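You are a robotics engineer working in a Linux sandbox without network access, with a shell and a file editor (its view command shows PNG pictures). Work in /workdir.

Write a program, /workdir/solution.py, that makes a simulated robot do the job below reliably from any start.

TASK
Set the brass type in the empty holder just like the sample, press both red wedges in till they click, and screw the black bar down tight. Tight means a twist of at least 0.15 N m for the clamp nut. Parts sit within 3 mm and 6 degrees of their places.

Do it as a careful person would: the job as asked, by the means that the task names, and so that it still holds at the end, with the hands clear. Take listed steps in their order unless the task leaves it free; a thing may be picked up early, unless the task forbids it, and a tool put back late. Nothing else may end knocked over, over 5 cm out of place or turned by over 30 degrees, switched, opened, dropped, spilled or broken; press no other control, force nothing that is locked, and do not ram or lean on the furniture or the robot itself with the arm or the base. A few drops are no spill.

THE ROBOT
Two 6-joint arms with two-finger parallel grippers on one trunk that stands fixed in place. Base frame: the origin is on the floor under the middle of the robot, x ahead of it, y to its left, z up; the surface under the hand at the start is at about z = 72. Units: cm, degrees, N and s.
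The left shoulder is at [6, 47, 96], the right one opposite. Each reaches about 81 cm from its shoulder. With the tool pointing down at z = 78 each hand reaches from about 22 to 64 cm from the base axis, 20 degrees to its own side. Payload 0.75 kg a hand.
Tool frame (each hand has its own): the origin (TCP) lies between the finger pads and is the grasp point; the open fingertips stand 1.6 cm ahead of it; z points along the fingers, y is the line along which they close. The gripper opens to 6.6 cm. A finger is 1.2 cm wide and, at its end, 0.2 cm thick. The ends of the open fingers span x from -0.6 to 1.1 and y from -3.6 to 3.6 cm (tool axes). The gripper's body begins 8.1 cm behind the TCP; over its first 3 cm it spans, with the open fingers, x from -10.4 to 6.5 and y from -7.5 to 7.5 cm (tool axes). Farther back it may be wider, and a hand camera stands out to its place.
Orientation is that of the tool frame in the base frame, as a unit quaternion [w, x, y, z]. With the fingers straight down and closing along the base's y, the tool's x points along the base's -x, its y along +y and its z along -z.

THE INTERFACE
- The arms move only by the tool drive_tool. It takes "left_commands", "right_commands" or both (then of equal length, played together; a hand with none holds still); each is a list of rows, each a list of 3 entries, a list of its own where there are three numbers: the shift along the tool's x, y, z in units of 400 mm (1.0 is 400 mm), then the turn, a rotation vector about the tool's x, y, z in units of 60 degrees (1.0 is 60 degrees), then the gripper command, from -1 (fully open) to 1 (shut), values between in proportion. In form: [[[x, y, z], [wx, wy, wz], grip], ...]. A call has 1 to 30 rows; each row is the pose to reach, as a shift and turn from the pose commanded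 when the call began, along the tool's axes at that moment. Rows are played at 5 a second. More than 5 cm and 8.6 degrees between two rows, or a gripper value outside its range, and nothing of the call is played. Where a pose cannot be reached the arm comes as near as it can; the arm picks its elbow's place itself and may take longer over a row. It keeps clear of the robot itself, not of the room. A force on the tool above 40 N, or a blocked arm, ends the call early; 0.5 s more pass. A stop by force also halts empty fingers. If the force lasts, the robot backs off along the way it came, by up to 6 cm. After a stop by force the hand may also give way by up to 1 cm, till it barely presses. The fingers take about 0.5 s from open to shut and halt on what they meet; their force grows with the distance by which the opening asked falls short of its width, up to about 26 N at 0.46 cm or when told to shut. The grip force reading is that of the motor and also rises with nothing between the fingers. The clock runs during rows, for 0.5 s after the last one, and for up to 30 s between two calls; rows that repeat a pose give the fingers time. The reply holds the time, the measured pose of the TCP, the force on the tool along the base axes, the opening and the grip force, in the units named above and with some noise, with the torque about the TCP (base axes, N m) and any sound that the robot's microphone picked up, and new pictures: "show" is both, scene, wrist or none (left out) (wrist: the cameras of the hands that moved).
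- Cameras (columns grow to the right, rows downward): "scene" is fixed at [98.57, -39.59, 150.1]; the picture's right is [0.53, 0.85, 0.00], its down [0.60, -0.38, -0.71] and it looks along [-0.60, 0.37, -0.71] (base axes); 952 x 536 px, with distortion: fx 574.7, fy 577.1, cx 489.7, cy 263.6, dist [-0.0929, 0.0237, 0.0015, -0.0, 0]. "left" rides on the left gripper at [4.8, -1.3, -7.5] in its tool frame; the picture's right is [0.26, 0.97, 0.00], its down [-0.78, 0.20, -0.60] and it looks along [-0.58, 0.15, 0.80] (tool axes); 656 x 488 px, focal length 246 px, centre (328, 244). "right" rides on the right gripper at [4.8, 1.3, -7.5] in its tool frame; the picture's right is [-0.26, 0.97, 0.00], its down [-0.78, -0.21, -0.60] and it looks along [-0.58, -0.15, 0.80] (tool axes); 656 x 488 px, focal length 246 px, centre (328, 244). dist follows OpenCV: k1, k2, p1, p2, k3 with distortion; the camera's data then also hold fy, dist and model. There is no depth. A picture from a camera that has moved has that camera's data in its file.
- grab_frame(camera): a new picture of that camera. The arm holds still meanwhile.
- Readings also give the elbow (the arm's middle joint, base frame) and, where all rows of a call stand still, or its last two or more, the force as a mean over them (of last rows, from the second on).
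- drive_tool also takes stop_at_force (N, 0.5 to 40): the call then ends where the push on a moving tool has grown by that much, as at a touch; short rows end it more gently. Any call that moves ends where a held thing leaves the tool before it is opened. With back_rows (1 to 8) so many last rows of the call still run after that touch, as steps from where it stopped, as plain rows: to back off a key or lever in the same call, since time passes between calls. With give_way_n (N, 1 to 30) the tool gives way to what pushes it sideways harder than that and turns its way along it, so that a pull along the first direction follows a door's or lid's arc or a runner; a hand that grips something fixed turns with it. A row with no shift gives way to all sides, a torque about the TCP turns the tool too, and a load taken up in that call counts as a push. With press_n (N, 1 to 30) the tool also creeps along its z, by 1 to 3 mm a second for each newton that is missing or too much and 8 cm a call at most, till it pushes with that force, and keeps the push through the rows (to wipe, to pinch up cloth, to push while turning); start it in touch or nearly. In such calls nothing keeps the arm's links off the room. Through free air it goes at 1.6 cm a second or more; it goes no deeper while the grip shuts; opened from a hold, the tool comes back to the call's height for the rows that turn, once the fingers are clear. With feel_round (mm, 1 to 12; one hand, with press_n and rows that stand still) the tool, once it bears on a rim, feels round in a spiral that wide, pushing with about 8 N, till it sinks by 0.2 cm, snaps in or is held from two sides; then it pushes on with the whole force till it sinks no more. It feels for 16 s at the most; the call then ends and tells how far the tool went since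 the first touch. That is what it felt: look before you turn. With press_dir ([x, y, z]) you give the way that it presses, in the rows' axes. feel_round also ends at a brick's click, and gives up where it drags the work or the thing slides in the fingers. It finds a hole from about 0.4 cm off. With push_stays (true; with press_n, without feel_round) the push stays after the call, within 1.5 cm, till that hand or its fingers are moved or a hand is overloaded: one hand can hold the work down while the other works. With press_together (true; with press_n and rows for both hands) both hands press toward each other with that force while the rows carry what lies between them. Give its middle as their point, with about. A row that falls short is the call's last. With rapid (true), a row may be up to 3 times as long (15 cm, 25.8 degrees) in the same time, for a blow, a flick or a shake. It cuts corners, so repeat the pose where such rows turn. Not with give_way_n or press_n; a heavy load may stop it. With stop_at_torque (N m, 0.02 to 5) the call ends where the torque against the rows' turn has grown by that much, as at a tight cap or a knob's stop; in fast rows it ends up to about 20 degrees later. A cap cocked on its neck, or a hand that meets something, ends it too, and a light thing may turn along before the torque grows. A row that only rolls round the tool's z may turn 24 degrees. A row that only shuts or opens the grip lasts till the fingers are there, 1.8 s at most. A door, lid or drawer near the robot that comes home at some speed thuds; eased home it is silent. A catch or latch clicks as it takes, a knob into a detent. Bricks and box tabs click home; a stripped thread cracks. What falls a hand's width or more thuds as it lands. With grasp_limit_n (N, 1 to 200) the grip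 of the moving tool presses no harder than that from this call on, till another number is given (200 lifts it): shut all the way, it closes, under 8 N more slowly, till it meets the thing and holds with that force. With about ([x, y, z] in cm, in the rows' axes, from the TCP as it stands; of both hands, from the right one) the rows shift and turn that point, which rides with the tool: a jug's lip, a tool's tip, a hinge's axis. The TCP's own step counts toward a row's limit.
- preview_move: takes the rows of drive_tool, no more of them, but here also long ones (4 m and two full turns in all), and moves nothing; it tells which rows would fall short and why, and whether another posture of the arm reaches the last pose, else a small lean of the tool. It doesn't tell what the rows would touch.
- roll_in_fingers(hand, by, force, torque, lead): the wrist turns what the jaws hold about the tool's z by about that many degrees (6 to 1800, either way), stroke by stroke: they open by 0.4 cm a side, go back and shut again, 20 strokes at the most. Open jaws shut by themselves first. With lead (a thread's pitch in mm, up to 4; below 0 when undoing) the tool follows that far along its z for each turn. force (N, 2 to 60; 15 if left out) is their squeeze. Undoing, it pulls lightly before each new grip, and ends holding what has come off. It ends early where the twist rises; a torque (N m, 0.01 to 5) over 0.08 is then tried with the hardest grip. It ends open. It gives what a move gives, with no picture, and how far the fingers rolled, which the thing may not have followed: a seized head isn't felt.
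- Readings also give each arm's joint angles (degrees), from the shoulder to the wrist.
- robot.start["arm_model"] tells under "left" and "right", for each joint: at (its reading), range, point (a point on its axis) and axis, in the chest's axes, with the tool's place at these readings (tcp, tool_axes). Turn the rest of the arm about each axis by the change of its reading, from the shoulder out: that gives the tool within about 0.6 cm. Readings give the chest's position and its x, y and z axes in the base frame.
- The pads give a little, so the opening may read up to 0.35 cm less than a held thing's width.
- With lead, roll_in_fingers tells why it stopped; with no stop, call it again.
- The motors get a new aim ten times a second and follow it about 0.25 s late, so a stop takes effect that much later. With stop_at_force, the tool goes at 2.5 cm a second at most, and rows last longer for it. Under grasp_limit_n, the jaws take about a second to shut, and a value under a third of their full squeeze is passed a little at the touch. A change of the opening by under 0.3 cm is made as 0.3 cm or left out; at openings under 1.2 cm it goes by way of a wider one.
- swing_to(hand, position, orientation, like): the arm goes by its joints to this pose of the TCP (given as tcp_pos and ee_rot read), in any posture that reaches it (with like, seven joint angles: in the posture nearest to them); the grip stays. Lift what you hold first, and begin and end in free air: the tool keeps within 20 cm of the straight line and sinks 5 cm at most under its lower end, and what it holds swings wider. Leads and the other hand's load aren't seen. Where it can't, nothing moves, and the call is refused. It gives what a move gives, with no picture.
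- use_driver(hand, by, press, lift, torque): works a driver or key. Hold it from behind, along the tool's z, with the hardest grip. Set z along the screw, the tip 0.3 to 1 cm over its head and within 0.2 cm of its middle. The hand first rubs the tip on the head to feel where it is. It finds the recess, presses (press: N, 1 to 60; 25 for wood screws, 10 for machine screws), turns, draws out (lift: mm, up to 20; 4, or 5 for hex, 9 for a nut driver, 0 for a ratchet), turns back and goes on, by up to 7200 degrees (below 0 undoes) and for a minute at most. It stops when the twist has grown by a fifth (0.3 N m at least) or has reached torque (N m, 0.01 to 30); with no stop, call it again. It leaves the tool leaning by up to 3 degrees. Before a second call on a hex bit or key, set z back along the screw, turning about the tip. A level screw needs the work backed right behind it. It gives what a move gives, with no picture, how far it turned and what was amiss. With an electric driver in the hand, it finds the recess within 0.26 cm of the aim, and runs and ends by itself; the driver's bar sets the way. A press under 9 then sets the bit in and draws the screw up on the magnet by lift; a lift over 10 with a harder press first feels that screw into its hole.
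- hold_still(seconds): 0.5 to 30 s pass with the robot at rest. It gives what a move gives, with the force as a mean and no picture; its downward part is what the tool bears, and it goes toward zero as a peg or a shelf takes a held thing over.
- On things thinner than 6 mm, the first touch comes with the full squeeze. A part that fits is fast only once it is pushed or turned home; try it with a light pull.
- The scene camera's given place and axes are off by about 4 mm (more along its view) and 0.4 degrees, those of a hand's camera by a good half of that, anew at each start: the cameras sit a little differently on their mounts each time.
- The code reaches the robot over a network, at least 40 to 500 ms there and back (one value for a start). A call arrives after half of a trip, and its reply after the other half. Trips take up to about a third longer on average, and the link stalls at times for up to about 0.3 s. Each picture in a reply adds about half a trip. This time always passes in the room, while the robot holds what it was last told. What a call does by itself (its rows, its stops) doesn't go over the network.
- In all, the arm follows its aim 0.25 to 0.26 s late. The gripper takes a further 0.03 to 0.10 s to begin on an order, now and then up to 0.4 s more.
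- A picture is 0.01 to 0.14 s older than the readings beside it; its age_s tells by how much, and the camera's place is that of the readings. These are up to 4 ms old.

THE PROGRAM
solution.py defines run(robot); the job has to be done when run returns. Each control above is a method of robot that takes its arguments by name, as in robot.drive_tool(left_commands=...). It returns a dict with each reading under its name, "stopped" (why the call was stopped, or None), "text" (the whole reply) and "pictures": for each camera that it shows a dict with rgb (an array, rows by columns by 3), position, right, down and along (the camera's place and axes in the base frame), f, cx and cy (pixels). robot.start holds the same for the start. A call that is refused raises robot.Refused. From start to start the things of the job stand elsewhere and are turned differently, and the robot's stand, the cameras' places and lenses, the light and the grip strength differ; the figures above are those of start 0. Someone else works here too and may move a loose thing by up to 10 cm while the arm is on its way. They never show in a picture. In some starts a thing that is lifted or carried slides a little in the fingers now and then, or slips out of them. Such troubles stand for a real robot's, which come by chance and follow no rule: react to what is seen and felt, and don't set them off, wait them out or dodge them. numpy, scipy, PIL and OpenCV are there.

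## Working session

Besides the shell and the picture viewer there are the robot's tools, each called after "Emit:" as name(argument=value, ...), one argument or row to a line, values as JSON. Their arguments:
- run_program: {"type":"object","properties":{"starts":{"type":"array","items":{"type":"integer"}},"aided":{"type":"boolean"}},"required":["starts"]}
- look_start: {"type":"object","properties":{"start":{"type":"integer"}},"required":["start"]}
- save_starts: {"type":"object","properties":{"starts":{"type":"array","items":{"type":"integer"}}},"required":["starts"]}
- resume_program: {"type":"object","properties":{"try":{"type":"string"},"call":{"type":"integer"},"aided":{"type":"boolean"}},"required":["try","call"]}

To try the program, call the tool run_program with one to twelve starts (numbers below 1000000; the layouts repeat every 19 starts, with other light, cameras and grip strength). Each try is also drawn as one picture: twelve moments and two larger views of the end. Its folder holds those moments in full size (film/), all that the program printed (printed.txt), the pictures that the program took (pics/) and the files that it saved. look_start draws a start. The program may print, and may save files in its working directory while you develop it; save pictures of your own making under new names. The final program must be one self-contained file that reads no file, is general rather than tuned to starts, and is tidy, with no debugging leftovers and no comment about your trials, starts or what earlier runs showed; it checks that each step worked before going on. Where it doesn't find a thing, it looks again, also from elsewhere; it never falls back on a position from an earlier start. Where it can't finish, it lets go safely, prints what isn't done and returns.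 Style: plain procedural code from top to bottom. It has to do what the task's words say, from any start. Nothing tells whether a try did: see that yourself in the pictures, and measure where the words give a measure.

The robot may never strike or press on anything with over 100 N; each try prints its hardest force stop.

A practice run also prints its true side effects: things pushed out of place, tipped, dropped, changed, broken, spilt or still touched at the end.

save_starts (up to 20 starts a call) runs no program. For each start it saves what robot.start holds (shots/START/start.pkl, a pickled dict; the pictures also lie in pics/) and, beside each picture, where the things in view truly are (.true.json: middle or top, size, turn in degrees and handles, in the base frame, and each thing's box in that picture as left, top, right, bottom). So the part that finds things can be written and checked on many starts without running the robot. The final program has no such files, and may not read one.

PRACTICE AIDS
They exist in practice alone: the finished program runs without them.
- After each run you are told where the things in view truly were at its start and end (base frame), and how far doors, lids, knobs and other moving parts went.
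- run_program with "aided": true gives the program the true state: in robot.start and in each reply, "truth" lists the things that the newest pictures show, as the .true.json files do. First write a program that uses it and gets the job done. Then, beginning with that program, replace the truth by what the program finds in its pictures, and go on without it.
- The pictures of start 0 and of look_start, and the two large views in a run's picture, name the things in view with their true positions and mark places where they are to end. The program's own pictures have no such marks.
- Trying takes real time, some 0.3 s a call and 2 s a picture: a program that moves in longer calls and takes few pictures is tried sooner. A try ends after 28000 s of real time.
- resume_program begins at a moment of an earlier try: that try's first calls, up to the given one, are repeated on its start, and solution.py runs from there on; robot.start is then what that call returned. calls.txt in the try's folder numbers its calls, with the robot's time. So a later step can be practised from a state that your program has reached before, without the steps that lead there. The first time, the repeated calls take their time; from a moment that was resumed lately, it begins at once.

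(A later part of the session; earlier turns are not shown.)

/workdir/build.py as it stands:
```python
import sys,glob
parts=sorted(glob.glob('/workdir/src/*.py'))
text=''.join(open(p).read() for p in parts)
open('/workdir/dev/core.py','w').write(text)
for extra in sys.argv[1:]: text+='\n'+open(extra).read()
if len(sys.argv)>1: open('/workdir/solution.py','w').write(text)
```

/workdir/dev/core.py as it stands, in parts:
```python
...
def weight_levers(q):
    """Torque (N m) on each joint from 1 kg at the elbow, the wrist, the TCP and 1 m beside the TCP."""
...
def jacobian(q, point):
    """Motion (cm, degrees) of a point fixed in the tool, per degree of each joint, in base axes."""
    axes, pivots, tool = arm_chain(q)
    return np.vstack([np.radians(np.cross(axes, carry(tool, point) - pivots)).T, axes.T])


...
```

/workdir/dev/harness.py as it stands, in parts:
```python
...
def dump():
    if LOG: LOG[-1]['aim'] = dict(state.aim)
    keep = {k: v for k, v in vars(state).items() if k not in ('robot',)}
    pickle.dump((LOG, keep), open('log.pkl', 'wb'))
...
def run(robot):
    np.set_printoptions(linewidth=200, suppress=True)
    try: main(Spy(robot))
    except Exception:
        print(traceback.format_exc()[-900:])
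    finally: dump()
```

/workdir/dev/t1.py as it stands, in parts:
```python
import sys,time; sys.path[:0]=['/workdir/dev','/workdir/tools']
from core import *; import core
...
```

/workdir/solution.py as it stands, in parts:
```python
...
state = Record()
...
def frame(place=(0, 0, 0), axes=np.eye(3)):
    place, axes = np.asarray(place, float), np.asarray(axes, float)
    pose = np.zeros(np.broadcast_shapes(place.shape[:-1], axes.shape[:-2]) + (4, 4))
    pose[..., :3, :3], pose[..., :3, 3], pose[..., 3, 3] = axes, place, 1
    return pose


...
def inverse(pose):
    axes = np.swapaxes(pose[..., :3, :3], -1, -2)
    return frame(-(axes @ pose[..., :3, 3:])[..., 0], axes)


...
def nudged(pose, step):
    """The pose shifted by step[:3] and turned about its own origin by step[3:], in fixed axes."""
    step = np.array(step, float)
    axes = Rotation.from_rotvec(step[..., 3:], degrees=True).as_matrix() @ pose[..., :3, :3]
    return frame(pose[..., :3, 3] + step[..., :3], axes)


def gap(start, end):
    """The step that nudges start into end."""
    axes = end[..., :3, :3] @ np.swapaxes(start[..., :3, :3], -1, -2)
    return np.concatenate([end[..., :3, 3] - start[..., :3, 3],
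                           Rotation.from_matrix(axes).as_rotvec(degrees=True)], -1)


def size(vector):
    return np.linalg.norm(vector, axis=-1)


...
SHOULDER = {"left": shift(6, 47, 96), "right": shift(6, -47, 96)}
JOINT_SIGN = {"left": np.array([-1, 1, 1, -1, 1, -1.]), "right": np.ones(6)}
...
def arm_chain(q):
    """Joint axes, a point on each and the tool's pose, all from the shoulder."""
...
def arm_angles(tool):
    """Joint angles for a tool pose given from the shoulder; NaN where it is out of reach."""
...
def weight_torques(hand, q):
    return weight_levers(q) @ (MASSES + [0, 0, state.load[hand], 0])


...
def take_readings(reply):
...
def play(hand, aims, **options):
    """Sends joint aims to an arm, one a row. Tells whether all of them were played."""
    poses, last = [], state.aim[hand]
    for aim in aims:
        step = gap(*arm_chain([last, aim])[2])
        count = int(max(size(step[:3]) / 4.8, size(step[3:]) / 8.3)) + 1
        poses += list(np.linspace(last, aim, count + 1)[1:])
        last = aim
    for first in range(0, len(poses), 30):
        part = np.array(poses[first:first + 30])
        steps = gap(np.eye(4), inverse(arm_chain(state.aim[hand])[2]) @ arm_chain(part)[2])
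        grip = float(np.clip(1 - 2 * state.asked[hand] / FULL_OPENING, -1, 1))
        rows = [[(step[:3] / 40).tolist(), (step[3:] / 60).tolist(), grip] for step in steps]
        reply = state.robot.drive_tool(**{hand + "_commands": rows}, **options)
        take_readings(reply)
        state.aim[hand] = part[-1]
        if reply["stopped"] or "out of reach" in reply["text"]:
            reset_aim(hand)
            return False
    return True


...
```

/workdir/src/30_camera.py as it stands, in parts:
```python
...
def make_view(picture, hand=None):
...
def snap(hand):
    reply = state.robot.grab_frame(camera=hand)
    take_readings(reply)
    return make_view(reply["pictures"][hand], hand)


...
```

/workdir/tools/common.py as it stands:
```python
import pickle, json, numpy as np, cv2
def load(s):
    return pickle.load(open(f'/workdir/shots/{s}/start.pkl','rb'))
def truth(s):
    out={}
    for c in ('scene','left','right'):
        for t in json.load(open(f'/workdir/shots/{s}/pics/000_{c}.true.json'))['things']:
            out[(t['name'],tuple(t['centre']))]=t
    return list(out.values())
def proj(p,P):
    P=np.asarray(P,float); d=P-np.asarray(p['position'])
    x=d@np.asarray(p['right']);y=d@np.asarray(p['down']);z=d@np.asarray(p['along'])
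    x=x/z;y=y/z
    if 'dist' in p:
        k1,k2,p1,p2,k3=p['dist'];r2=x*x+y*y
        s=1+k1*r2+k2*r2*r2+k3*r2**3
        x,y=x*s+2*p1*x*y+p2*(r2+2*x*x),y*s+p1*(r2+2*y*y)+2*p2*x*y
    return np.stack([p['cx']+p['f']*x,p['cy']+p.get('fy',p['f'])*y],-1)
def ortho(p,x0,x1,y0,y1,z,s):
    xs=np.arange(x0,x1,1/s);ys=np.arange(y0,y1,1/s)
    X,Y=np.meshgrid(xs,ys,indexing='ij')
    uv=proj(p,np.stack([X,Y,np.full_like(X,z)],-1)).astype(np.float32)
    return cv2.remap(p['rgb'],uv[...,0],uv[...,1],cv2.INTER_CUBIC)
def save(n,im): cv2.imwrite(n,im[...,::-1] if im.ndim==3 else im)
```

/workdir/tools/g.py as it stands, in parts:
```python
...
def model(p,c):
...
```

Emit:
run_program(
  starts=[0,3,7,14],
)

```text
start 0: the program ran to its end; ended at 10 s after 5 calls; force stops 0; side effects: none; picture: runs/006_start0/film.png
truly, at the start (base frame, cm): letter k type middle [48.8, 33.0, 73.6], turned 175.0 degrees; letter e type middle [43.9, 7.5, 73.6], turned -46.0 degrees; letter e type middle [57.2, 16.9, 73.6], turned -118.0 degrees; letter p type middle [40.0, 40.9, 73.6], turned -3.0 degrees; letter s type middle [50.9, 22.5, 73.6], turned -107.0 degrees; flower type middle [59.9, 33.1, 73.6], turned -96.0 degrees; letter w type middle [38.1, 25.3, 73.6], turned -77.0 degrees; letter a type middle [37.9, 35.3, 73.6], turned -175.0 degrees; letter r type middle [39.3, -3.6, 73.6], turned -93.0 degrees; letter m type middle [43.2, 33.4, 73.6], turned 43.0 degrees; flower type middle [45.6, -8.7, 73.6], turned -139.0 degrees; clamp bar middle [43.8, -34.2, 73.2], turned -87.0 degrees; red wedge middle [59.2, -3.5, 72.8], turned 127.0 degrees; clamp nut middle [48.4, -14.9, 72.7], turned 118.0 degrees; red wedge middle [38.9, 6.7, 72.8], turned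 -28.0 degrees; clamp nut middle [38.0, -29.5, 72.7], turned -86.0 degrees
truly, at the end (base frame, cm): letter k type middle [48.8, 33.0, 73.6], turned 175.0 degrees; letter e type middle [43.9, 7.5, 73.6], turned -46.0 degrees; letter e type middle [57.2, 16.9, 73.6], turned -118.0 degrees; letter p type middle [40.0, 40.9, 73.6], turned -3.0 degrees; letter s type middle [50.9, 22.5, 73.6], turned -107.0 degrees; flower type middle [59.9, 33.1, 73.6], turned -96.0 degrees; letter w type middle [38.1, 25.3, 73.6], turned -77.0 degrees; letter a type middle [37.9, 35.3, 73.6], turned -175.0 degrees; letter r type middle [39.3, -3.6, 73.6], turned -93.0 degrees; letter m type middle [43.2, 33.4, 73.6], turned 43.0 degrees; flower type middle [45.6, -8.7, 73.6], turned -139.0 degrees; clamp bar middle [43.8, -34.2, 73.2], turned -87.0 degrees; red wedge middle [59.2, -3.5, 72.8], turned 127.0 degrees; clamp nut middle [48.4, -14.9, 72.7], turned 118.0 degrees; red wedge middle [38.9, 6.7, 72.8], turned -28.0 degrees; clamp nut middle [38.0, -29.5, 72.7], turned -86.0 degrees
Traceback (most recent call last):
  File "solution.py", line 604, in run
    try: main(Spy(robot))
         ~~~~^^^^^^^^^^^^
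  File "solution.py", line 640, in main
    v = snap(h); p0 = v.pose; ok = sight_camera(v, ((8, 0), (3, 3), (3, 2))); say(h, ok, gap(p0, v.pose)); calibrate()
  File "solution.py", line 296, in snap
    take_readings(reply)
    ~~~~~~~~~~~~~^^^^^^^
  File "solution.py", line 165, in take_readings
    q = np.delete(reply[hand + "_joint angles"], 2) * JOINT_SIGN[hand]
                  ~~~~~^^^^^^^^^^^^^^^^^^^^^^^^
KeyError: 'left_joint angles'

start 3: the program ran to its end; ended at 11 s after 5 calls; force stops 0; side effects: none; picture: runs/006_start3/film.png
truly, at the start (base frame, cm): letter k type middle [47.2, -6.5, 73.6], turned -32.0 degrees; letter e type middle [45.5, -1.2, 73.6], turned 123.0 degrees; letter e type middle [46.1, 28.8, 73.6], turned -161.0 degrees; letter p type middle [41.9, 22.2, 73.6], turned -179.0 degrees; letter s type middle [50.7, 24.7, 73.6], turned 175.0 degrees; flower type middle [58.2, 16.1, 73.6], turned -18.0 degrees; letter w type middle [57.1, 32.5, 73.6], turned 178.0 degrees; letter a type middle [63.9, 17.3, 73.6], turned -30.0 degrees; letter r type middle [58.9, 21.6, 73.6], turned -71.0 degrees; letter m type middle [48.9, 33.8, 73.6], turned 38.0 degrees; flower type middle [47.4, 6.4, 73.6], turned -66.0 degrees; clamp bar middle [49.6, -33.4, 73.2], turned -87.0 degrees; red wedge middle [57.9, 10.7, 72.8], turned 41.0 degrees; clamp nut middle [45.6, -14.2, 72.7], turned 94.0 degrees; red wedge middle [45.3, 11.1, 72.8], turned -165.0 degrees; clamp nut middle [44.8, -30.7, 72.7], turned -20.0 degrees
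truly, at the end (base frame, cm): letter k type middle [47.2, -6.5, 73.6], turned -32.0 degrees; letter e type middle [45.5, -1.2, 73.6], turned 123.0 degrees; letter e type middle [46.1, 28.8, 73.6], turned -161.0 degrees; letter p type middle [41.9, 22.2, 73.6], turned -179.0 degrees; letter s type middle [50.7, 24.7, 73.6], turned 175.0 degrees; flower type middle [58.2, 16.1, 73.6], turned -18.0 degrees; letter w type middle [57.1, 32.5, 73.6], turned 178.0 degrees; letter a type middle [63.9, 17.3, 73.6], turned -30.0 degrees; letter r type middle [58.9, 21.6, 73.6], turned -71.0 degrees; letter m type middle [48.9, 33.8, 73.6], turned 38.0 degrees; flower type middle [47.4, 6.4, 73.6], turned -66.0 degrees; clamp bar middle [49.6, -33.4, 73.2], turned -87.0 degrees; red wedge middle [57.9, 10.7, 72.8], turned 41.0 degrees; clamp nut middle [45.6, -14.2, 72.7], turned 94.0 degrees; red wedge middle [45.3, 11.1, 72.8], turned -165.0 degrees; clamp nut middle [44.8, -30.7, 72.7], turned -20.0 degrees
Traceback (most recent call last):
  File "solution.py", line 604, in run
    try: main(Spy(robot))
         ~~~~^^^^^^^^^^^^
  File "solution.py", line 640, in main
    v = snap(h); p0 = v.pose; ok = sight_camera(v, ((8, 0), (3, 3), (3, 2))); say(h, ok, gap(p0, v.pose)); calibrate()
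  File "solution.py", line 296, in snap
    take_readings(reply)
    ~~~~~~~~~~~~~^^^^^^^
  File "solution.py", line 165, in take_readings
    q = np.delete(reply[hand + "_joint angles"], 2) * JOINT_SIGN[hand]
                  ~~~~~^^^^^^^^^^^^^^^^^^^^^^^^
KeyError: 'left_joint angles'

start 7: the program ran to its end; ended at 8 s after 5 calls; force stops 0; side effects: none; picture: runs/006_start7/film.png
truly, at the start (base frame, cm): letter k type middle [35.6, 4.9, 73.6], turned -68.0 degrees; letter e type middle [49.9, 1.1, 73.6], turned 0.0 degrees; letter e type middle [32.9, 32.4, 73.6], turned 131.0 degrees; letter p type middle [49.5, -4.2, 73.6], turned 61.0 degrees; letter s type middle [39.4, 30.4, 73.6], turned 23.0 degrees; flower type middle [36.3, 18.5, 73.6], turned 80.0 degrees; letter w type middle [41.1, 40.9, 73.6], turned 149.0 degrees; letter a type middle [47.5, 25.2, 73.6], turned 75.0 degrees; letter r type middle [36.3, -4.2, 73.6], turned -12.0 degrees; letter m type middle [41.8, 35.4, 73.6], turned -80.0 degrees; flower type middle [39.5, 13.5, 73.6], turned 18.0 degrees; clamp bar middle [32.7, -19.9, 73.2], turned -69.0 degrees; red wedge middle [41.2, 19.4, 72.8], turned 48.0 degrees; clamp nut middle [31.7, 12.3, 72.7], turned -110.0 degrees; red wedge middle [49.1, -12.4, 72.8], turned 159.0 degrees; clamp nut middle [27.9, 6.2, 72.7], turned -162.0 degrees
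truly, at the end (base frame, cm): letter k type middle [35.6, 4.9, 73.6], turned -68.0 degrees; letter e type middle [49.9, 1.1, 73.6], turned 0.0 degrees; letter e type middle [32.9, 32.4, 73.6], turned 131.0 degrees; letter p type middle [49.5, -4.2, 73.6], turned 61.0 degrees; letter s type middle [39.4, 30.4, 73.6], turned 23.0 degrees; flower type middle [36.3, 18.5, 73.6], turned 80.0 degrees; letter w type middle [41.1, 40.9, 73.6], turned 149.0 degrees; letter a type middle [47.5, 25.2, 73.6], turned 75.0 degrees; letter r type middle [36.3, -4.2, 73.6], turned -12.0 degrees; letter m type middle [41.8, 35.4, 73.6], turned -80.0 degrees; flower type middle [39.5, 13.5, 73.6], turned 18.0 degrees; clamp bar middle [32.7, -19.9, 73.2], turned -69.0 degrees; red wedge middle [41.2, 19.4, 72.8], turned 48.0 degrees; clamp nut middle [31.7, 12.3, 72.7], turned -110.0 degrees; red wedge middle [49.1, -12.4, 72.8], turned 159.0 degrees; clamp nut middle [27.9, 6.2, 72.7], turned -162.0 degrees
Traceback (most recent call last):
  File "solution.py", line 604, in run
    try: main(Spy(robot))
         ~~~~^^^^^^^^^^^^
  File "solution.py", line 640, in main
    v = snap(h); p0 = v.pose; ok = sight_camera(v, ((8, 0), (3, 3), (3, 2))); say(h, ok, gap(p0, v.pose)); calibrate()
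  File "solution.py", line 296, in snap
    take_readings(reply)
    ~~~~~~~~~~~~~^^^^^^^
  File "solution.py", line 165, in take_readings
    q = np.delete(reply[hand + "_joint angles"], 2) * JOINT_SIGN[hand]
                  ~~~~~^^^^^^^^^^^^^^^^^^^^^^^^
KeyError: 'left_joint angles'

start 14: the program ran to its end; ended at 9 s after 5 calls; force stops 0; side effects: none; picture: runs/006_start14/film.png
truly, at the start (base frame, cm): letter k type middle [45.7, 27.9, 73.6], turned 86.0 degrees; letter e type middle [51.0, -9.4, 73.6], turned -147.0 degrees; letter e type middle [43.3, 1.6, 73.6], turned -151.0 degrees; letter p type middle [45.1, 39.8, 73.6], turned -83.0 degrees; letter s type middle [57.8, 13.6, 73.6], turned -16.0 degrees; flower type middle [53.5, 40.7, 73.6], turned 21.0 degrees; letter w type middle [49.2, 12.4, 73.6], turned 176.0 degrees; letter a type middle [64.4, 33.8, 73.6], turned 109.0 degrees; letter r type middle [53.2, 31.4, 73.6], turned -69.0 degrees; letter m type middle [60.1, 28.7, 73.6], turned -92.0 degrees; flower type middle [51.6, 17.8, 73.6], turned -144.0 degrees; clamp bar middle [46.0, -27.5, 73.2], turned -102.0 degrees; red wedge middle [63.2, 15.5, 72.8], turned -123.0 degrees; clamp nut middle [45.8, 18.7, 72.7], turned 22.0 degrees; red wedge middle [48.8, 7.7, 72.8], turned 86.0 degrees; clamp nut middle [53.3, -26.2, 72.7], turned 144.0 degrees
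truly, at the end (base frame, cm): letter k type middle [45.7, 27.9, 73.6], turned 86.0 degrees; letter e type middle [51.0, -9.4, 73.6], turned -147.0 degrees; letter e type middle [43.3, 1.6, 73.6], turned -151.0 degrees; letter p type middle [45.1, 39.8, 73.6], turned -83.0 degrees; letter s type middle [57.8, 13.6, 73.6], turned -16.0 degrees; flower type middle [53.5, 40.7, 73.6], turned 21.0 degrees; letter w type middle [49.2, 12.4, 73.6], turned 176.0 degrees; letter a type middle [64.4, 33.8, 73.6], turned 109.0 degrees; letter r type middle [53.2, 31.4, 73.6], turned -69.0 degrees; letter m type middle [60.1, 28.7, 73.6], turned -92.0 degrees; flower type middle [51.6, 17.8, 73.6], turned -144.0 degrees; clamp bar middle [46.0, -27.5, 73.2], turned -102.0 degrees; red wedge middle [63.2, 15.5, 72.8], turned -123.0 degrees; clamp nut middle [45.8, 18.7, 72.7], turned 22.0 degrees; red wedge middle [48.8, 7.7, 72.8], turned 86.0 degrees; clamp nut middle [53.3, -26.2, 72.7], turned 144.0 degrees
Traceback (most recent call last):
  File "solution.py", line 604, in run
    try: main(Spy(robot))
         ~~~~^^^^^^^^^^^^
  File "solution.py", line 640, in main
    v = snap(h); p0 = v.pose; ok = sight_camera(v, ((8, 0), (3, 3), (3, 2))); say(h, ok, gap(p0, v.pose)); calibrate()
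  File "solution.py", line 296, in snap
    take_readings(reply)
    ~~~~~~~~~~~~~^^^^^^^
  File "solution.py", line 165, in take_readings
    q = np.delete(reply[hand + "_joint angles"], 2) * JOINT_SIGN[hand]
                  ~~~~~^^^^^^^^^^^^^^^^^^^^^^^^
KeyError: 'left_joint angles'
```

```bash
cd /workdir; python - <<'E'
import pickle
L,S=pickle.load(open('runs/006_start0/log.pkl','rb'))
for e in L[-2:]: print({k:(v if k!='pictures' else {c:{a:b for a,b in p.items() if a!='rgb'} for c,p in v.items()}) for k,v in e.items() if k not in('values',)})
E
cat runs/006_start0/say.txt runs/006_start0/calls.txt; MUJOCO_GL=osmesa python -c "
import mujoco;m=mujoco.MjModel.from_xml_string('<mujoco/>');r=mujoco.Renderer(m);print('ok')" 2>&1 | tail -1;  MUJOCO_GL=egl python -c "
import mujoco;m=mujoco.MjModel.from_xml_string('<mujoco/>');r=mujoco.Renderer(m);print('ok')" 2>&1 | tail -1
```

```text
{'stopped': None, 'text': "clock: 9.3\nleft_tcp_pos: [28.54, 50.98, 110.54]\nleft_ee_rot: [0.088, -0.089, 0.992, 0.01]\nleft_ft_force: [1.7, -0.4, 0.2]\nleft_mean force: [1.16, -0.43, 0.4]\nleft_wrist_torque: [0.04, -0.01, 0.05]\nleft_width: 6.59\nleft_grasp_force: 0.1\nleft_joint angles: [-9.7, -30.6, 0.0, 110.3, -0.4, 90.2, 0.4]\nleft_elbow: [-3.99, 45.3, 124.92]\nright_tcp_pos: [53.95, -13.22, 87.4]\nright_ee_rot: [-0.184, 0.761, 0.618, 0.063]\nright_ft_force: [-1.2, 0.2, 0.2]\nright_mean force: [-1.11, -0.65, 0.4]\nright_wrist_torque: [-0.04, 0.0, 0.03]\nright_width: 6.59\nright_grasp_force: 0.0\nright_joint angles: [27.7, 52.4, 0.0, 44.7, 22.6, 80.6, 126.2]\nright_elbow: [30.3, -34.3, 109.6]\nright joints allow a turn about the tool's z of: [40.0, -300.0]\nchest position: [-0.0, 0.01, 96.02]\nchest axes: [[1.0, 0.0, 0.0], [0.0, 1.0, 0.0], [0.0, 0.0, 1.0]]", 'clock': 9.3, 'left_tcp_pos':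 [28.54, 50.98, 110.54], 'left_ee_rot': [0.088, -0.089, 0.992, 0.01], 'left_ft_force': [1.7, -0.4, 0.2], 'left_mean force': [1.16, -0.43, 0.4], 'left_wrist_torque': [0.04, -0.01, 0.05], 'left_width': 6.59, 'left_grasp_force': 0.1, 'left_joint angles': [-9.7, -30.6, 0.0, 110.3, -0.4, 90.2, 0.4], 'left_elbow': [-3.99, 45.3, 124.92], 'right_tcp_pos': [53.95, -13.22, 87.4], 'right_ee_rot': [-0.184, 0.761, 0.618, 0.063], 'right_ft_force': [-1.2, 0.2, 0.2], 'right_mean force': [-1.11, -0.65, 0.4], 'right_wrist_torque': [-0.04, 0.0, 0.03], 'right_width': 6.59, 'right_grasp_force': 0.0, 'right_joint angles': [27.7, 52.4, 0.0, 44.7, 22.6, 80.6, 126.2], 'right_elbow': [30.3, -34.3, 109.6], "right joints allow a turn about the tool's z of": [40.0, -300.0], 'chest position': [-0.0, 0.01, 96.02], 'chest axes': [[1.0, 0.0, 0.0], [0.0, 1.0, 0.0], [0.0, 0.0, 1.0]], 'pictures': {}, 'name': 'drive_tool', 'n': 4, 'tag': 'view', 'kw': {}, 'moved': ['right'], 'rows': 17, 'aim0': {'left': array([ 10.28      , -31.11277961, 109.90714888,   0.25      ,
        90.2       ,   0.2       ]), 'right': array([5.63889756e+01, 3.58333919e+01, 4.60182630e+01, 7.52328955e-02,
       9.74211787e+01, 5.58281565e+01])}, 'load': {'left': 0.0, 'right': 0.0}, 'asked': {'left': 6.6, 'right': 6.6}, 'aim': {'left': array([ 10.28      , -31.11277961, 109.90714888,   0.25      ,
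        90.2       ,   0.2       ]), 'right': array([ 27.239133  ,  51.80358698,  44.34243726,  22.91267902,
        80.62985156, 126.46836259])}}
{'stopped': None, 'text': 'taken', 'taken': '', 'pictures': {'right': {'position': array([ 57.15, -11.58,  95.6 ]), 'right': array([ 0.8743, -0.3968, -0.2797]), 'down': array([-0.2956, -0.8922,  0.3416]), 'along': array([-0.3851, -0.216 , -0.8972]), 'f': 246.1, 'cx': 328.0, 'cy': 244.0, 'age_s': 0.052}}, 'name': 'grab_frame', 'n': 5, 'tag': 'view', 'kw': {'camera': 'right'}, 'moved': [], 'rows': 0, 'aim0': {'left': array([ 10.28      , -31.11277961, 109.90714888,   0.25      ,
        90.2       ,   0.2       ]), 'right': array([ 27.239133  ,  51.80358698,  44.34243726,  22.91267902,
        80.62985156, 126.46836259])}, 'load': {'left': 0.0, 'right': 0.0}, 'asked': {'left': 6.6, 'right': 6.6}, 'aim': {'left': array([ 10.28      , -31.11277961, 109.90714888,   0.25      ,
        90.2       ,   0.2       ]), 'right': array([ 27.239133  ,  51.80358698,  44.34243726,  22.91267902,
        80.62985156, 126.46836259])}}
   1    1.2 left True
   2    2.4 right True
   4    9.3 move err [ 0.22 -0.63 -0.51 -0.06 -0.2  -0.05]
1 1.2 s swing_to
2 2.4 s swing_to
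3 5.3 s drive_tool
4 9.3 s drive_tool
5 9.4 s grab_frame
AttributeError: 'NoneType' object has no attribute 'glGetError'
AttributeError: 'NoneType' object has no attribute 'eglQueryString'
```

```bash
cd /workdir; python - <<'E'
p='src/30_camera.py';s=open(p).read()
s=s.replace("""    reply = state.robot.grab_frame(camera=hand)
    take_readings(reply)
    return make_view(reply["pictures"][hand], hand)""","""    play(hand, [state.aim[hand]], show="wrist")
    return make_view(state.reply["pictures"][hand], hand)""")
open(p,'w').write(s)
E
cat > dev/mock.py <<'E'
"""kinematic mock robot: catches crashes before a real run"""
import sys,importlib.util,numpy as np,pickle,os
def mock(M,start):
    sys.path.insert(0,'/workdir/tools');from common import load
    r0=load(start)
    class R:
        class Refused(Exception): pass
        def __init__(s):
            s.start=r0;s.t=0;s.w={h:6.6 for h in M.HANDS}
            s.T={h:M.frame(r0[h+'_tcp_pos'],M.Rotation.from_quat(np.roll(r0[h+'_ee_rot'],-1)).as_matrix()) for h in M.HANDS}
        def reply(s,show=()):
            r=dict(r0);r.update(stopped=None,text='',clock=s.t,pictures={h:r0['pictures'][h] for h in show})
            for h in M.HANDS:
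                q=M.arm_angles(M.inverse(M.SHOULDER[h])@s.T[h]);assert np.isfinite(q).all()
                q=q+M.SAG*M.weight_torques(h,q);T=M.SHOULDER[h]@M.arm_chain(q)[2]
                r[h+'_tcp_pos']=T[:3,3].round(2).tolist();r[h+'_ee_rot']=np.roll(M.Rotation.from_matrix(T[:3,:3]).as_quat(),1).round(3).tolist()
                r[h+'_joint angles']=np.insert(q*M.JOINT_SIGN[h],2,0).round(1).tolist();r[h+'_width']=s.w[h];r[h+'_mean force']=[0,0,0]
            return r
        def swing_to(s,hand,position,orientation):
            s.T[hand]=M.frame(position,M.Rotation.from_quat(np.roll(orientation,-1)).as_matrix());s.t+=1;return s.reply()
        def hold_still(s,seconds): s.t+=seconds;return s.reply()
        def grab_frame(s,camera): return dict(stopped=None,text='',pictures={camera:r0['pictures'][camera]})
        def drive_tool(s,show='none',**kw):
            hs=[h for h in M.HANDS if h+'_commands' in kw]
            for h in hs:
                rows=kw[h+'_commands'];assert 1<=len(rows)<=30;last=np.eye(4)
                for p,w,g in rows:
                    T=M.nudged(np.eye(4),np.r_[np.array(p)*40,np.array(w)*60]);d=M.gap(last,T);assert M.size(d[:3])<=5 and M.size(d[3:])<=8.6 and -1<=g<=1,(d,g);last=T
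                s.T[h]=s.T[h]@T;s.w[h]=3.3*(1-g)
            s.t+=.2*len(rows)+.6;return s.reply({'none':[],'wrist':hs,'scene':['scene'],'both':hs+['scene']}[show])
    return R()
if __name__=='__main__':
    spec=importlib.util.spec_from_file_location('sol','/workdir/solution.py');M=importlib.util.module_from_spec(spec);sys.modules['sol']=M;spec.loader.exec_module(M)
    os.makedirs('/tmp/mock',exist_ok=True);os.chdir('/tmp/mock');open('say.txt','w');M.run(mock(M,int(sys.argv[1])));print(open('say.txt').read()[-600:])
E
python build.py dev/harness.py dev/e1.py; time python dev/mock.py 0
```

```text
6 -0.75  4.77]
 206  258.0 settle 5 0.49 [-0.25 -0.16  0.39 -0.26 -0.18  0.01]
 211  263.0 settle 5 0.49 [ 0.23  0.18 -0.39  0.19  0.04  0.09]
 212  264.4 down [-0.48 -0.03 -0.82  0.41  0.82 -0.33]
 212  264.4 [ 0.01 -0.22  0.06  0.01  0.01 -0.34 -0.13 -0.01  0.28 -0.32  0.   -0.08]
 212  264.4 [ 2.45 -1.35  0.7  -4.41  0.68  2.53  0.   -0.01  0.02  0.04  0.01  0.    0.    0.02 -0.    0.06  0.02  0.02 -0.    0.01 -0.   -0.02  0.01  0.01]
 212  264.4 [ 1.29 -1.97  0.25  0.3  -2.9   1.16  0.   -0.11  0.12  0.75  0.58 -0.45 -0.   -0.07  0.04  0.4   0.3   0.04  0.01 -0.01 -0.02 -0.05 -0.04  0.  ]

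real	0m7.930s
user	0m7.780s
sys	0m0.389s
```

Emit:
run_program(
  starts=[0,3,7],
)

```text
start 0: the program ran to its end; ended at 270 s after 206 calls; force stops 0; side effects: none; picture: runs/007_start0/film.png
truly, at the start (base frame, cm): letter k type middle [48.8, 33.0, 73.6], turned 175.0 degrees; letter e type middle [43.9, 7.5, 73.6], turned -46.0 degrees; letter e type middle [57.2, 16.9, 73.6], turned -118.0 degrees; letter p type middle [40.0, 40.9, 73.6], turned -3.0 degrees; letter s type middle [50.9, 22.5, 73.6], turned -107.0 degrees; flower type middle [59.9, 33.1, 73.6], turned -96.0 degrees; letter w type middle [38.1, 25.3, 73.6], turned -77.0 degrees; letter a type middle [37.9, 35.3, 73.6], turned -175.0 degrees; letter r type middle [39.3, -3.6, 73.6], turned -93.0 degrees; letter m type middle [43.2, 33.4, 73.6], turned 43.0 degrees; flower type middle [45.6, -8.7, 73.6], turned -139.0 degrees; clamp bar middle [43.8, -34.2, 73.2], turned -87.0 degrees; red wedge middle [59.2, -3.5, 72.8], turned 127.0 degrees; clamp nut middle [48.4, -14.9, 72.7], turned 118.0 degrees; red wedge middle [38.9, 6.7, 72.8], turned -28.0 degrees; clamp nut middle [38.0, -29.5, 72.7], turned -86.0 degrees
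truly, at the end (base frame, cm): letter k type middle [48.8, 33.0, 73.6], turned 175.0 degrees; letter e type middle [43.9, 7.5, 73.6], turned -46.0 degrees; letter e type middle [57.2, 16.9, 73.6], turned -118.0 degrees; letter p type middle [40.0, 40.9, 73.6], turned -3.0 degrees; letter s type middle [50.9, 22.5, 73.6], turned -107.0 degrees; flower type middle [59.9, 33.1, 73.6], turned -96.0 degrees; letter w type middle [38.1, 25.3, 73.6], turned -77.0 degrees; letter a type middle [37.9, 35.3, 73.6], turned -175.0 degrees; letter r type middle [39.3, -3.6, 73.6], turned -93.0 degrees; letter m type middle [43.2, 33.4, 73.6], turned 43.0 degrees; flower type middle [45.6, -8.7, 73.6], turned -139.0 degrees; clamp bar middle [43.8, -34.2, 73.2], turned -87.0 degrees; red wedge middle [59.2, -3.5, 72.8], turned 127.0 degrees; clamp nut middle [48.4, -14.9, 72.7], turned 118.0 degrees; red wedge middle [38.9, 6.7, 72.8], turned -28.0 degrees; clamp nut middle [38.0, -29.5, 72.7], turned -86.0 degrees

start 3: the program ran to its end; ended at 299 s after 203 calls; force stops 0; side effects: none; picture: runs/007_start3/film.png
truly, at the start (base frame, cm): letter k type middle [47.2, -6.5, 73.6], turned -32.0 degrees; letter e type middle [45.5, -1.2, 73.6], turned 123.0 degrees; letter e type middle [46.1, 28.8, 73.6], turned -161.0 degrees; letter p type middle [41.9, 22.2, 73.6], turned -179.0 degrees; letter s type middle [50.7, 24.7, 73.6], turned 175.0 degrees; flower type middle [58.2, 16.1, 73.6], turned -18.0 degrees; letter w type middle [57.1, 32.5, 73.6], turned 178.0 degrees; letter a type middle [63.9, 17.3, 73.6], turned -30.0 degrees; letter r type middle [58.9, 21.6, 73.6], turned -71.0 degrees; letter m type middle [48.9, 33.8, 73.6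], turned 38.0 degrees; flower type middle [47.4, 6.4, 73.6], turned -66.0 degrees; clamp bar middle [49.6, -33.4, 73.2], turned -87.0 degrees; red wedge middle [57.9, 10.7, 72.8], turned 41.0 degrees; clamp nut middle [45.6, -14.2, 72.7], turned 94.0 degrees; red wedge middle [45.3, 11.1, 72.8], turned -165.0 degrees; clamp nut middle [44.8, -30.7, 72.7], turned -20.0 degrees
truly, at the end (base frame, cm): letter k type middle [47.2, -6.5, 73.6], turned -32.0 degrees; letter e type middle [45.5, -1.2, 73.6], turned 123.0 degrees; letter e type middle [46.1, 28.8, 73.6], turned -161.0 degrees; letter p type middle [41.9, 22.2, 73.6], turned -179.0 degrees; letter s type middle [50.7, 24.7, 73.6], turned 175.0 degrees; flower type middle [58.2, 16.1, 73.6], turned -18.0 degrees; letter w type middle [57.1, 32.5, 73.6], turned 178.0 degrees; letter a type middle [63.9, 17.3, 73.6], turned -30.0 degrees; letter r type middle [58.9, 21.6, 73.6], turned -71.0 degrees; letter m type middle [48.9, 33.8, 73.6], turned 38.0 degrees; flower type middle [47.4, 6.4, 73.6], turned -66.0 degrees; clamp bar middle [49.6, -33.4, 73.2], turned -87.0 degrees; red wedge middle [57.9, 10.7, 72.8], turned 41.0 degrees; clamp nut middle [45.6, -14.2, 72.7], turned 94.0 degrees; red wedge middle [45.3, 11.1, 72.8], turned -165.0 degrees; clamp nut middle [44.8, -30.7, 72.7], turned -20.0 degrees

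start 7: the program ran to its end; ended at 262 s after 208 calls; force stops 0; side effects: none; picture: runs/007_start7/film.png
truly, at the start (base frame, cm): letter k type middle [35.6, 4.9, 73.6], turned -68.0 degrees; letter e type middle [49.9, 1.1, 73.6], turned 0.0 degrees; letter e type middle [32.9, 32.4, 73.6], turned 131.0 degrees; letter p type middle [49.5, -4.2, 73.6], turned 61.0 degrees; letter s type middle [39.4, 30.4, 73.6], turned 23.0 degrees; flower type middle [36.3, 18.5, 73.6], turned 80.0 degrees; letter w type middle [41.1, 40.9, 73.6], turned 149.0 degrees; letter a type middle [47.5, 25.2, 73.6], turned 75.0 degrees; letter r type middle [36.3, -4.2, 73.6], turned -12.0 degrees; letter m type middle [41.8, 35.4, 73.6], turned -80.0 degrees; flower type middle [39.5, 13.5, 73.6], turned 18.0 degrees; clamp bar middle [32.7, -19.9, 73.2], turned -69.0 degrees; red wedge middle [41.2, 19.4, 72.8], turned 48.0 degrees; clamp nut middle [31.7, 12.3, 72.7], turned -110.0 degrees; red wedge middle [49.1, -12.4, 72.8], turned 159.0 degrees; clamp nut middle [27.9, 6.2, 72.7], turned -162.0 degrees
truly, at the end (base frame, cm): letter k type middle [35.6, 4.9, 73.6], turned -68.0 degrees; letter e type middle [49.9, 1.1, 73.6], turned 0.0 degrees; letter e type middle [32.9, 32.4, 73.6], turned 131.0 degrees; letter p type middle [49.5, -4.2, 73.6], turned 61.0 degrees; letter s type middle [39.4, 30.4, 73.6], turned 23.0 degrees; flower type middle [36.3, 18.5, 73.6], turned 80.0 degrees; letter w type middle [41.1, 40.9, 73.6], turned 149.0 degrees; letter a type middle [47.5, 25.2, 73.6], turned 75.0 degrees; letter r type middle [36.3, -4.2, 73.6], turned -12.0 degrees; letter m type middle [41.8, 35.4, 73.6], turned -80.0 degrees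; flower type middle [39.5, 13.5, 73.6], turned 18.0 degrees; clamp bar middle [32.7, -19.9, 73.2], turned -69.0 degrees; red wedge middle [41.2, 19.4, 72.8], turned 48.0 degrees; clamp nut middle [31.7, 12.3, 72.7], turned -110.0 degrees; red wedge middle [49.1, -12.4, 72.8], turned 159.0 degrees; clamp nut middle [27.9, 6.2, 72.7], turned -162.0 degrees
```

```bash
cd /workdir; sed -n '1,200p' runs/007_start0/say.txt | cut -c13- | awk 'NR<40 || NR>80'; for s in 3 7; do grep -E 'True|False' runs/007_start$s/say.txt | cut -c13-; tail -3 runs/007_start$s/say.txt; done
```

```text
left True
right True
move err [ 0.13 -0.67 -0.4  -0.14 -0.2  -0.13]
right True [-0.43 -0.65 -0.25 -0.27 -0.47  0.09]
settle 5 0.14 [ 0.02  0.04  0.14  0.18 -0.16  0.01]
settle 5 0.2 [ 0.08  0.1  -0.15  0.21 -0.54 -0.22]
down [ 0.01 -0.    0.45  0.26 -0.37 -0.21]
move err [ 0.2  -0.51  0.14 -0.38 -0.29  0.52]
right True [-0.56 -0.1  -0.14 -0.3  -0.08 -0.01]
settle 5 0.49 [ 0.17  0.03  0.47  0.2  -0.69 -0.11]
settle 5 0.22 [-0.01  0.12  0.18  0.16 -0.3  -0.14]
down [ 0.11 -0.16  0.26  0.1  -0.41 -0.14]
move err [ 0.16 -0.42  0.34  0.16 -0.19  0.4 ]
right True [ 0.1   0.05  0.06 -0.07 -0.19 -0.32]
settle 5 0.23 [ 0.09 -0.02  0.21  0.13 -0.24  0.2 ]
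settle 5 0.17 [ 0.02  0.16  0.08  0.39 -0.25  0.34]
down [ 0.07 -0.04  0.22  0.26 -0.08  0.15]
move err [-0.2  -0.26 -0.21  0.25  0.1   0.22]
right True [ 0.   -0.12  0.01  0.01 -0.01 -0.25]
settle 5 0.21 [-0.07 -0.05  0.19 -0.14  0.05  0.1 ]
settle 5 0.37 [ 0.03  0.06  0.37  0.22 -0.33 -0.02]
down [ 0.15  0.02  0.4   0.22 -0.71 -0.29]
move err [-0.04 -0.51 -0.32  0.03  0.27  0.  ]
right True [-0.25 -0.13  0.01 -0.12  0.53  0.15]
settle 5 0.26 [ 0.12  0.05  0.23 -0.14 -0.45  0.32]
settle 5 0.16 [-0.15  0.04 -0.04 -0.18  0.12 -0.12]
down [-0.07  0.09  0.55  0.09 -0.19 -0.08]
move err [ 0.02 -0.29  0.2  -0.27 -0.26  0.3 ]
right True [-0.06  0.06  0.02  0.17 -0.02  0.03]
settle 2 0.02 [ 0.   -0.01  0.01 -0.09 -0.08 -0.12]
settle 5 0.22 [-0.06  0.02  0.21  0.02 -0.14 -0.13]
down [ 0.02 -0.01  0.28  0.31 -0.17  0.2 ]
move err [ 0.07 -0.35  0.11  0.01  0.13 -0.04]
right True [ 0.03 -0.01 -0.06  0.08  0.04 -0.04]
settle 5 0.27 [ 0.11  0.11  0.23  0.19 -0.26 -0.17]
settle 5 0.19 [-0.11  0.15 -0.07  0.29 -0.13 -0.17]
down [-0.03  0.08  0.4   0.21 -0.47  0.15]
move err [ 0.08 -0.52  0.27 -0.13  0.09  0.67]
right True [-0.11 -0.02 -0.06  0.04 -0.21  0.08]
settle 5 0.37 [ 0.12 -0.19  0.29 -0.44 -0.53 -0.09]
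down [-0.03 -0.14  0.22 -0.43 -0.18 -0.06]
[ 1.31 -0.41 -0.11  0.01 -0.05  0.3   1.41  0.35  0.17 -0.33 -0.1   0.55]
[ 1.79  0.45 -0.42 -4.12  0.31  1.3   0.   -0.03 -0.07  0.45  0.08  0.12 -0.03  0.14 -0.12 -0.03 -0.22 -0.03  0.03  0.08  0.05 -0.23  0.19  0.  ]
[ 0.45 -0.31  0.14 -0.6  -2.64  0.27  0.    0.    0.03  0.23  0.41  0.09  0.03  0.05  0.04 -0.03 -0.03 -0.01 -0.09 -0.09 -0.03  0.05  0.15  0.  ]
left True
right True
right True [-0.02  0.65 -0.11  0.03  0.1   0.12]
right True [ 0.21 -0.04 -0.12 -0.09 -0.07  0.1 ]
right True [-0.05  0.03 -0.1  -0.2  -0.24  0.07]
right True [-0.06  0.09  0.01  0.01 -0.12  0.07]
right True [ 0.11 -0.28  0.04 -0.14  0.05 -0.41]
right True [-0.07  0.08  0.03  0.11  0.02  0.18]
right True [-0.05 -0.02  0.04 -0.    0.08 -0.04]
right True [ 0.05 -0.05  0.03  0.07  0.15  0.01]
left True [-0.78  0.18 -0.9  -0.02 -0.35 -0.2 ]
left True [ 0.4  -0.   -0.2  -0.03  0.    0.05]
left True [-0.09  0.25 -0.06 -0.14 -0.23  0.18]
left True [-0.04 -0.06  0.07  0.01 -0.42 -0.18]
left True [ 0.    0.16  0.07 -0.14 -0.03  0.21]
left True [-0.05 -0.05  0.01 -0.07 -0.17 -0.08]
left True [-0.05  0.09 -0.07 -0.12 -0.15 -0.15]
left True [ 0.01  0.02  0.01 -0.15  0.02  0.05]
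 203  298.9 [ 0.12  0.2  -0.02  0.   -0.01 -0.63 -0.91 -1.1  -0.05  0.3  -0.08 -0.85]
 203  298.9 [-0.16  0.08  0.28 -1.37 -1.18 -0.24  0.    0.   -0.05 -0.34 -0.3   0.02 -0.25  0.31  0.3   0.16  0.05 -0.08 -0.08  0.1  -0.06 -0.01  0.06 -0.  ]
 203  298.9 [-1.46  0.21 -0.33  1.58  4.03  0.55  0.   -0.   -0.06  0.51 -0.27 -0.31  0.15 -0.02 -0.21  0.11 -0.02  0.03  0.11 -0.06  0.06  0.07  0.11 -0.  ]
left True
right True
right True [ 0.13 -0.02  0.01 -0.15  0.14  0.04]
right True [-0.03  0.11 -0.03 -0.14 -0.01 -0.11]
right True [-0.02 -0.03  0.06 -0.06  0.13  0.03]
right True [ 0.02  0.08  0.04 -0.    0.12 -0.09]
right True [-0.    0.04  0.   -0.09  0.01 -0.05]
right True [ 0.03  0.01  0.02 -0.01  0.15  0.01]
right True [-0.05  0.09 -0.01 -0.15 -0.   -0.12]
right True [ 0.01 -0.   -0.04  0.17  0.09 -0.05]
left True [-0.39 -0.16  0.07 -0.69  0.13 -0.05]
left True [ 0.06  0.53 -0.1   0.01  0.04 -0.01]
left True [-0.08 -0.12  0.05 -0.16  0.1  -0.12]
left True [-0.06  0.16 -0.05  0.05  0.18  0.  ]
left True [ 0.07  0.1  -0.15 -0.13  0.32  0.21]
left True [-0.04 -0.03  0.07  0.19  0.27  0.28]
left True [-0.04 -0.   -0.   -0.11 -0.08  0.01]
left True [ 0.03 -0.03  0.02 -0.27  0.12  0.05]
 208  262.1 [ 0.63 -0.17 -0.07  0.01 -0.04 -0.26  0.35 -0.4  -0.28 -0.02 -0.08 -0.13]
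 208  262.1 [ 0.24 -0.11 -0.01 -2.61 -1.38 -2.99  0.   -0.02 -0.02  0.45  0.36  0.21  0.06 -0.19 -0.19  0.01  0.17  0.03 -0.03  0.08  0.04 -0.18  0.27  0.  ]
 208  262.1 [ 0.12  0.2  -0.2  -1.65  0.57  3.22  0.   -0.    0.02  0.19  0.02  0.07  0.07 -0.08  0.1   0.03 -0.1   0.06  0.01 -0.06 -0.01 -0.05 -0.    0.  ]
```

```bash
cd /workdir; cat > dev/lg.py <<'E'
import sys,pickle,time; sys.path[:0]=['/workdir/dev','/workdir/tools']
from core import *; import core
from common import save
np.set_printoptions(linewidth=200,suppress=True,precision=2)
def openlog(d):
    L,S=pickle.load(open(f'/workdir/runs/{d}/log.pkl','rb'));vars(state).update(S)
    for e in L:
        if 'left_tcp_pos' in e: take_readings(e);e['q']=dict(state.joints)
    return L
def viewof(e,h=None,model=True):
    h=h or [c for c in e['pictures'] if c!='scene'][0];p=dict(e['pictures'][h]);p['rgb']=cv2.imdecode(p['rgb'],1)
    if h=='scene':
        v=make_view(p);v.pose=state.model.scene;return v
    take_readings(e);state.load=dict(e['load']);return make_view(p,h)
E
cat > dev/t2.py <<'E'
from lg import *
L=openlog('007_start0')
for a,b in zip(L[2:30],L[3:31]):
    h=b['moved'][0]
    print(b['n'],b['tag'],b['rows'],'daim',b['aim'][h]-a['aim'][h],'dq',b['q'][h]-a['q'][h],'lead',b['aim'][h]-b['q'][h])
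E
python dev/t2.py
```

```text
4 view 17 daim [-29.15  15.97  -1.69  22.85 -16.77  70.64] dq [-28.72  14.75  -1.52  22.44 -17.19  70.31] lead [-0.41 -0.53 -0.49  0.39 -0.    0.33]
5 view 1 daim [0. 0. 0. 0. 0. 0.] dq [ 0.    0.02  0.   -0.   -0.01 -0.  ] lead [-0.41 -0.55 -0.49  0.39  0.    0.33]
6 fine 2 daim [-0.19 -2.48  1.36 -1.24  0.   -1.75] dq [-0.16 -0.95  1.07 -0.74  0.09 -1.03] lead [-0.44 -2.09 -0.2  -0.11 -0.09 -0.39]
7 fine 2 daim [ 0.    1.25 -0.83  0.    0.    0.  ] dq [-0.04  0.06 -0.48 -0.2   0.2   0.01] lead [-0.4  -0.9  -0.56  0.09 -0.29 -0.4 ]
8 fine 2 daim [ 0.    0.52  0.51  0.46  0.   -0.19] dq [-0.06  0.41 -0.09  0.19  0.21 -0.12] lead [-0.33 -0.79  0.04  0.36 -0.5  -0.47]
9 fine 2 daim [ 0.69  0.    0.34  0.   -0.39  0.  ] dq [ 0.05  0.08  0.1   0.01 -0.4   0.02] lead [ 0.31 -0.87  0.28  0.35 -0.49 -0.49]
10 fine 2 daim [ 0.07 -1.71  0.25  0.    0.    0.  ] dq [ 0.03 -0.31  0.47  0.2  -0.22 -0.21] lead [ 0.34 -2.27  0.06  0.15 -0.27 -0.29]
11 fine 2 daim [ 0.32 -0.8   1.05 -0.65 -0.48  1.05] dq [ 0.34 -0.61  0.99 -0.31 -0.62  0.1 ] lead [ 0.32 -2.45  0.13 -0.19 -0.14  0.66]
12 fine 2 daim [0.   0.   0.12 0.   0.38 0.51] dq [ 0.01 -0.15  0.34 -0.26  0.02  0.51] lead [ 0.31 -2.3  -0.09  0.07  0.22  0.67]
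13 fine 2 daim [ 0.    1.13 -0.9   0.34  0.    0.  ] dq [ 0.01  0.05 -0.4   0.    0.64  0.2 ] lead [ 0.3  -1.22 -0.59  0.4  -0.41  0.47]
14 fine 2 daim [ 0.    0.18  0.    0.15 -0.43  0.  ] dq [ 0.04  0.   -0.13  0.26 -0.13  0.29] lead [ 0.26 -1.04 -0.46  0.3  -0.71  0.18]
15 fine 2 daim [-0.57  0.    0.85  0.   -0.61 -0.88] dq [ 0.01 -0.1   0.99  0.01 -1.51 -0.6 ] lead [-0.32 -0.94 -0.61  0.29  0.19 -0.1 ]
16 line 4 daim [-0.05  0.47  0.82  0.1  -0.66 -0.56] dq [-0.1  -0.    0.81  0.2  -0.59 -0.38] lead [-0.27 -0.47 -0.6   0.19  0.13 -0.27]
17 view 16 daim [ -9.8  -26.32  40.56 -17.93  -5.33 -98.37] dq [ -9.59 -25.11  40.12 -17.88  -5.29 -97.91] lead [-0.48 -1.68 -0.16  0.13  0.09 -0.72]
18 view 1 daim [0. 0. 0. 0. 0. 0.] dq [ 0.   -0.01  0.01  0.    0.01  0.  ] lead [-0.48 -1.67 -0.17  0.13  0.08 -0.72]
19 fine 2 daim [ 0.8  -0.57  0.68  0.    0.    1.19] dq [ 0.02 -0.74  0.94 -0.03 -0.21 -0.1 ] lead [ 0.31 -1.5  -0.43  0.16  0.29  0.57]
20 fine 2 daim [ 0.08  1.1  -0.56  0.    0.    0.42] dq [ 0.08  0.01 -0.    0.2   0.1   0.5 ] lead [ 0.31 -0.41 -0.99 -0.04  0.19  0.5 ]
21 fine 2 daim [ 0.    0.51 -0.25 -0.38  0.    0.  ] dq [ 0.03  0.27 -0.04 -0.34  0.07  0.13] lead [ 0.28 -0.17 -1.2  -0.08  0.12  0.37]
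22 fine 2 daim [ 0.03  0.27 -0.27  0.    0.    0.  ] dq [-0.    0.38 -0.19 -0.01 -0.08 -0.  ] lead [ 0.31 -0.28 -1.27 -0.07  0.2   0.37]
23 fine 2 daim [ 0.04 -1.95  0.    0.    0.    0.  ] dq [ 0.01 -0.65 -0.19  0.   -0.   -0.02] lead [ 0.35 -1.58 -1.08 -0.07  0.2   0.38]
24 fine 2 daim [-0.73  1.62 -0.73  0.85  1.05  0.28] dq [-0.26  0.26 -0.61  0.76  1.19  0.1 ] lead [-0.13 -0.21 -1.21  0.02  0.06  0.56]
25 fine 2 daim [ 0.44  0.73 -0.23 -0.35  0.    0.  ] dq [ 0.02  0.63 -0.02 -0.4  -0.3   0.39] lead [ 0.28 -0.11 -1.41  0.08  0.37  0.17]
26 fine 2 daim [ 0.13  0.   -0.06  0.25  0.1   0.  ] dq [ 0.08  0.21 -0.19  0.12  0.19  0.01] lead [ 0.34 -0.32 -1.28  0.21  0.27  0.16]
27 fine 2 daim [ 0.   -1.92  1.26  0.11  0.   -0.56] dq [ 0.01 -0.44  0.04  0.06  0.34 -0.02] lead [ 0.32 -1.79 -0.07  0.25 -0.07 -0.38]
28 fine 2 daim [ 0.    1.21  0.    0.   -0.41  0.  ] dq [ 0.11 -0.03  0.15  0.11 -0.52  0.01] lead [ 0.21 -0.55 -0.22  0.14  0.04 -0.39]
29 line 4 daim [-0.61  0.9   0.81 -0.43 -1.64 -0.14] dq [-0.35  0.74  0.72 -0.09 -1.52 -0.41] lead [-0.05 -0.39 -0.12 -0.2  -0.09 -0.12]
30 view 21 daim [ 42.69  -0.03   7.39 -37.69 -11.98 -66.86] dq [ 42.52  -0.09   7.62 -37.48 -12.06 -66.39] lead [ 0.12 -0.33 -0.34 -0.41 -0.01 -0.6 ]
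31 view 1 daim [0. 0. 0. 0. 0. 0.] dq [0.   0.   0.01 0.   0.   0.  ] lead [ 0.11 -0.34 -0.36 -0.42 -0.02 -0.6 ]
```

```bash
cd /workdir; cat > dev/t3.py <<'E'
from lg import *
D=[]
for d in ('007_start0','007_start3','007_start7'):
    L=openlog(d)
    for a,b in zip(L[2:],L[3:]):
        h=b['moved'][0];q=b['q'][h];J=jacobian(q,(0,0,0));J=np.vstack([np.degrees(J[:3])/100,J[3:]])
        F=b.get(h+'_mean force',b[h+'_ft_force']);tau=-J.T@np.r_[F,b[h+'_wrist_torque']]
        D.append(Record(d=d,h=h,q=q,lead=b['aim'][h]-q,tau=tau,lev=weight_levers(q),da=b['aim'][h]-a['aim'][h],dq=q-a['q'][h],tag=b['tag'],lead0=a['aim'][h]-a['q'][h],rows=b['rows'],F=np.array(F),F1=np.array(b[h+'_ft_force'])))
pickle.dump(D,open('/tmp/D.pkl','wb'))
lead=np.array([x.lead for x in D]);tau=np.array([x.tau for x in D]);lev=np.array([x.lev for x in D])
print('force noise',np.std([x.F-x.F1 for x in D],0))
for j in range(6):
    A=np.c_[tau[:,j],lev[:,j]];c=np.linalg.lstsq(A,lead[:,j],rcond=1e-6)[0];r=lead[:,j]-A@c
    print(j,'coef',c.round(3),'res',r.std().round(3),'lead sd',lead[:,j].std().round(2),'tau sd',tau[:,j].std().round(2))
da=np.array([x.da for x in D]);dq=np.array([x.dq for x in D]);l0=np.array([x.lead0 for x in D])
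for j in range(6):
    m=(da[:,j]==0)&(abs(da).max(1)>0)&(abs(da).max(1)<4);A=np.c_[da[m],l0[m,j]];c=np.linalg.lstsq(A,dq[m,j],rcond=1e-6)[0]
    print(j,m.sum(),'dq sd',dq[m,j].std().round(2),'coef',c,'res',(dq[m,j]-A@c).std().round(2))
E
python dev/t3.py
```

```text
force noise [0.22 0.26 0.22]
0 coef [0.23 0.   0.   0.   0.  ] res 0.293 lead sd 0.3 tau sd 0.28
1 coef [ 0.09 -0.09  0.09 -0.25  0.01] res 0.703 lead sd 0.72 tau sd 0.38
2 coef [ 0.43  0.   -0.28  0.09 -0.01] res 0.498 lead sd 0.6 tau sd 0.75
3 coef [-0.03 -0.    0.   -0.35  0.01] res 0.195 lead sd 0.24 tau sd 0.1
4 coef [-0.    0.    0.   -0.2   0.01] res 0.313 lead sd 0.32 tau sd 0.56
5 coef [ 5.14  0.    0.    0.   -0.  ] res 0.273 lead sd 0.32 tau sd 0.03
0 177 dq sd 0.06 coef [ 0.    0.   -0.    0.02 -0.02 -0.03  0.11] res 0.05
1 83 dq sd 0.18 coef [-0.04  0.    0.07 -0.01  0.   -0.02  0.06] res 0.15
2 112 dq sd 0.44 coef [-0.12  0.06 -0.    0.19  0.31  0.18  0.2 ] res 0.34
3 187 dq sd 0.16 coef [ 0.02 -0.01  0.   -0.    0.02 -0.04  0.4 ] res 0.12
4 184 dq sd 0.27 coef [-0.02 -0.02 -0.07  0.08  0.   -0.03  0.64] res 0.21
5 297 dq sd 0.14 coef [-0.    0.   -0.01  0.01  0.    0.    0.29] res 0.11
```

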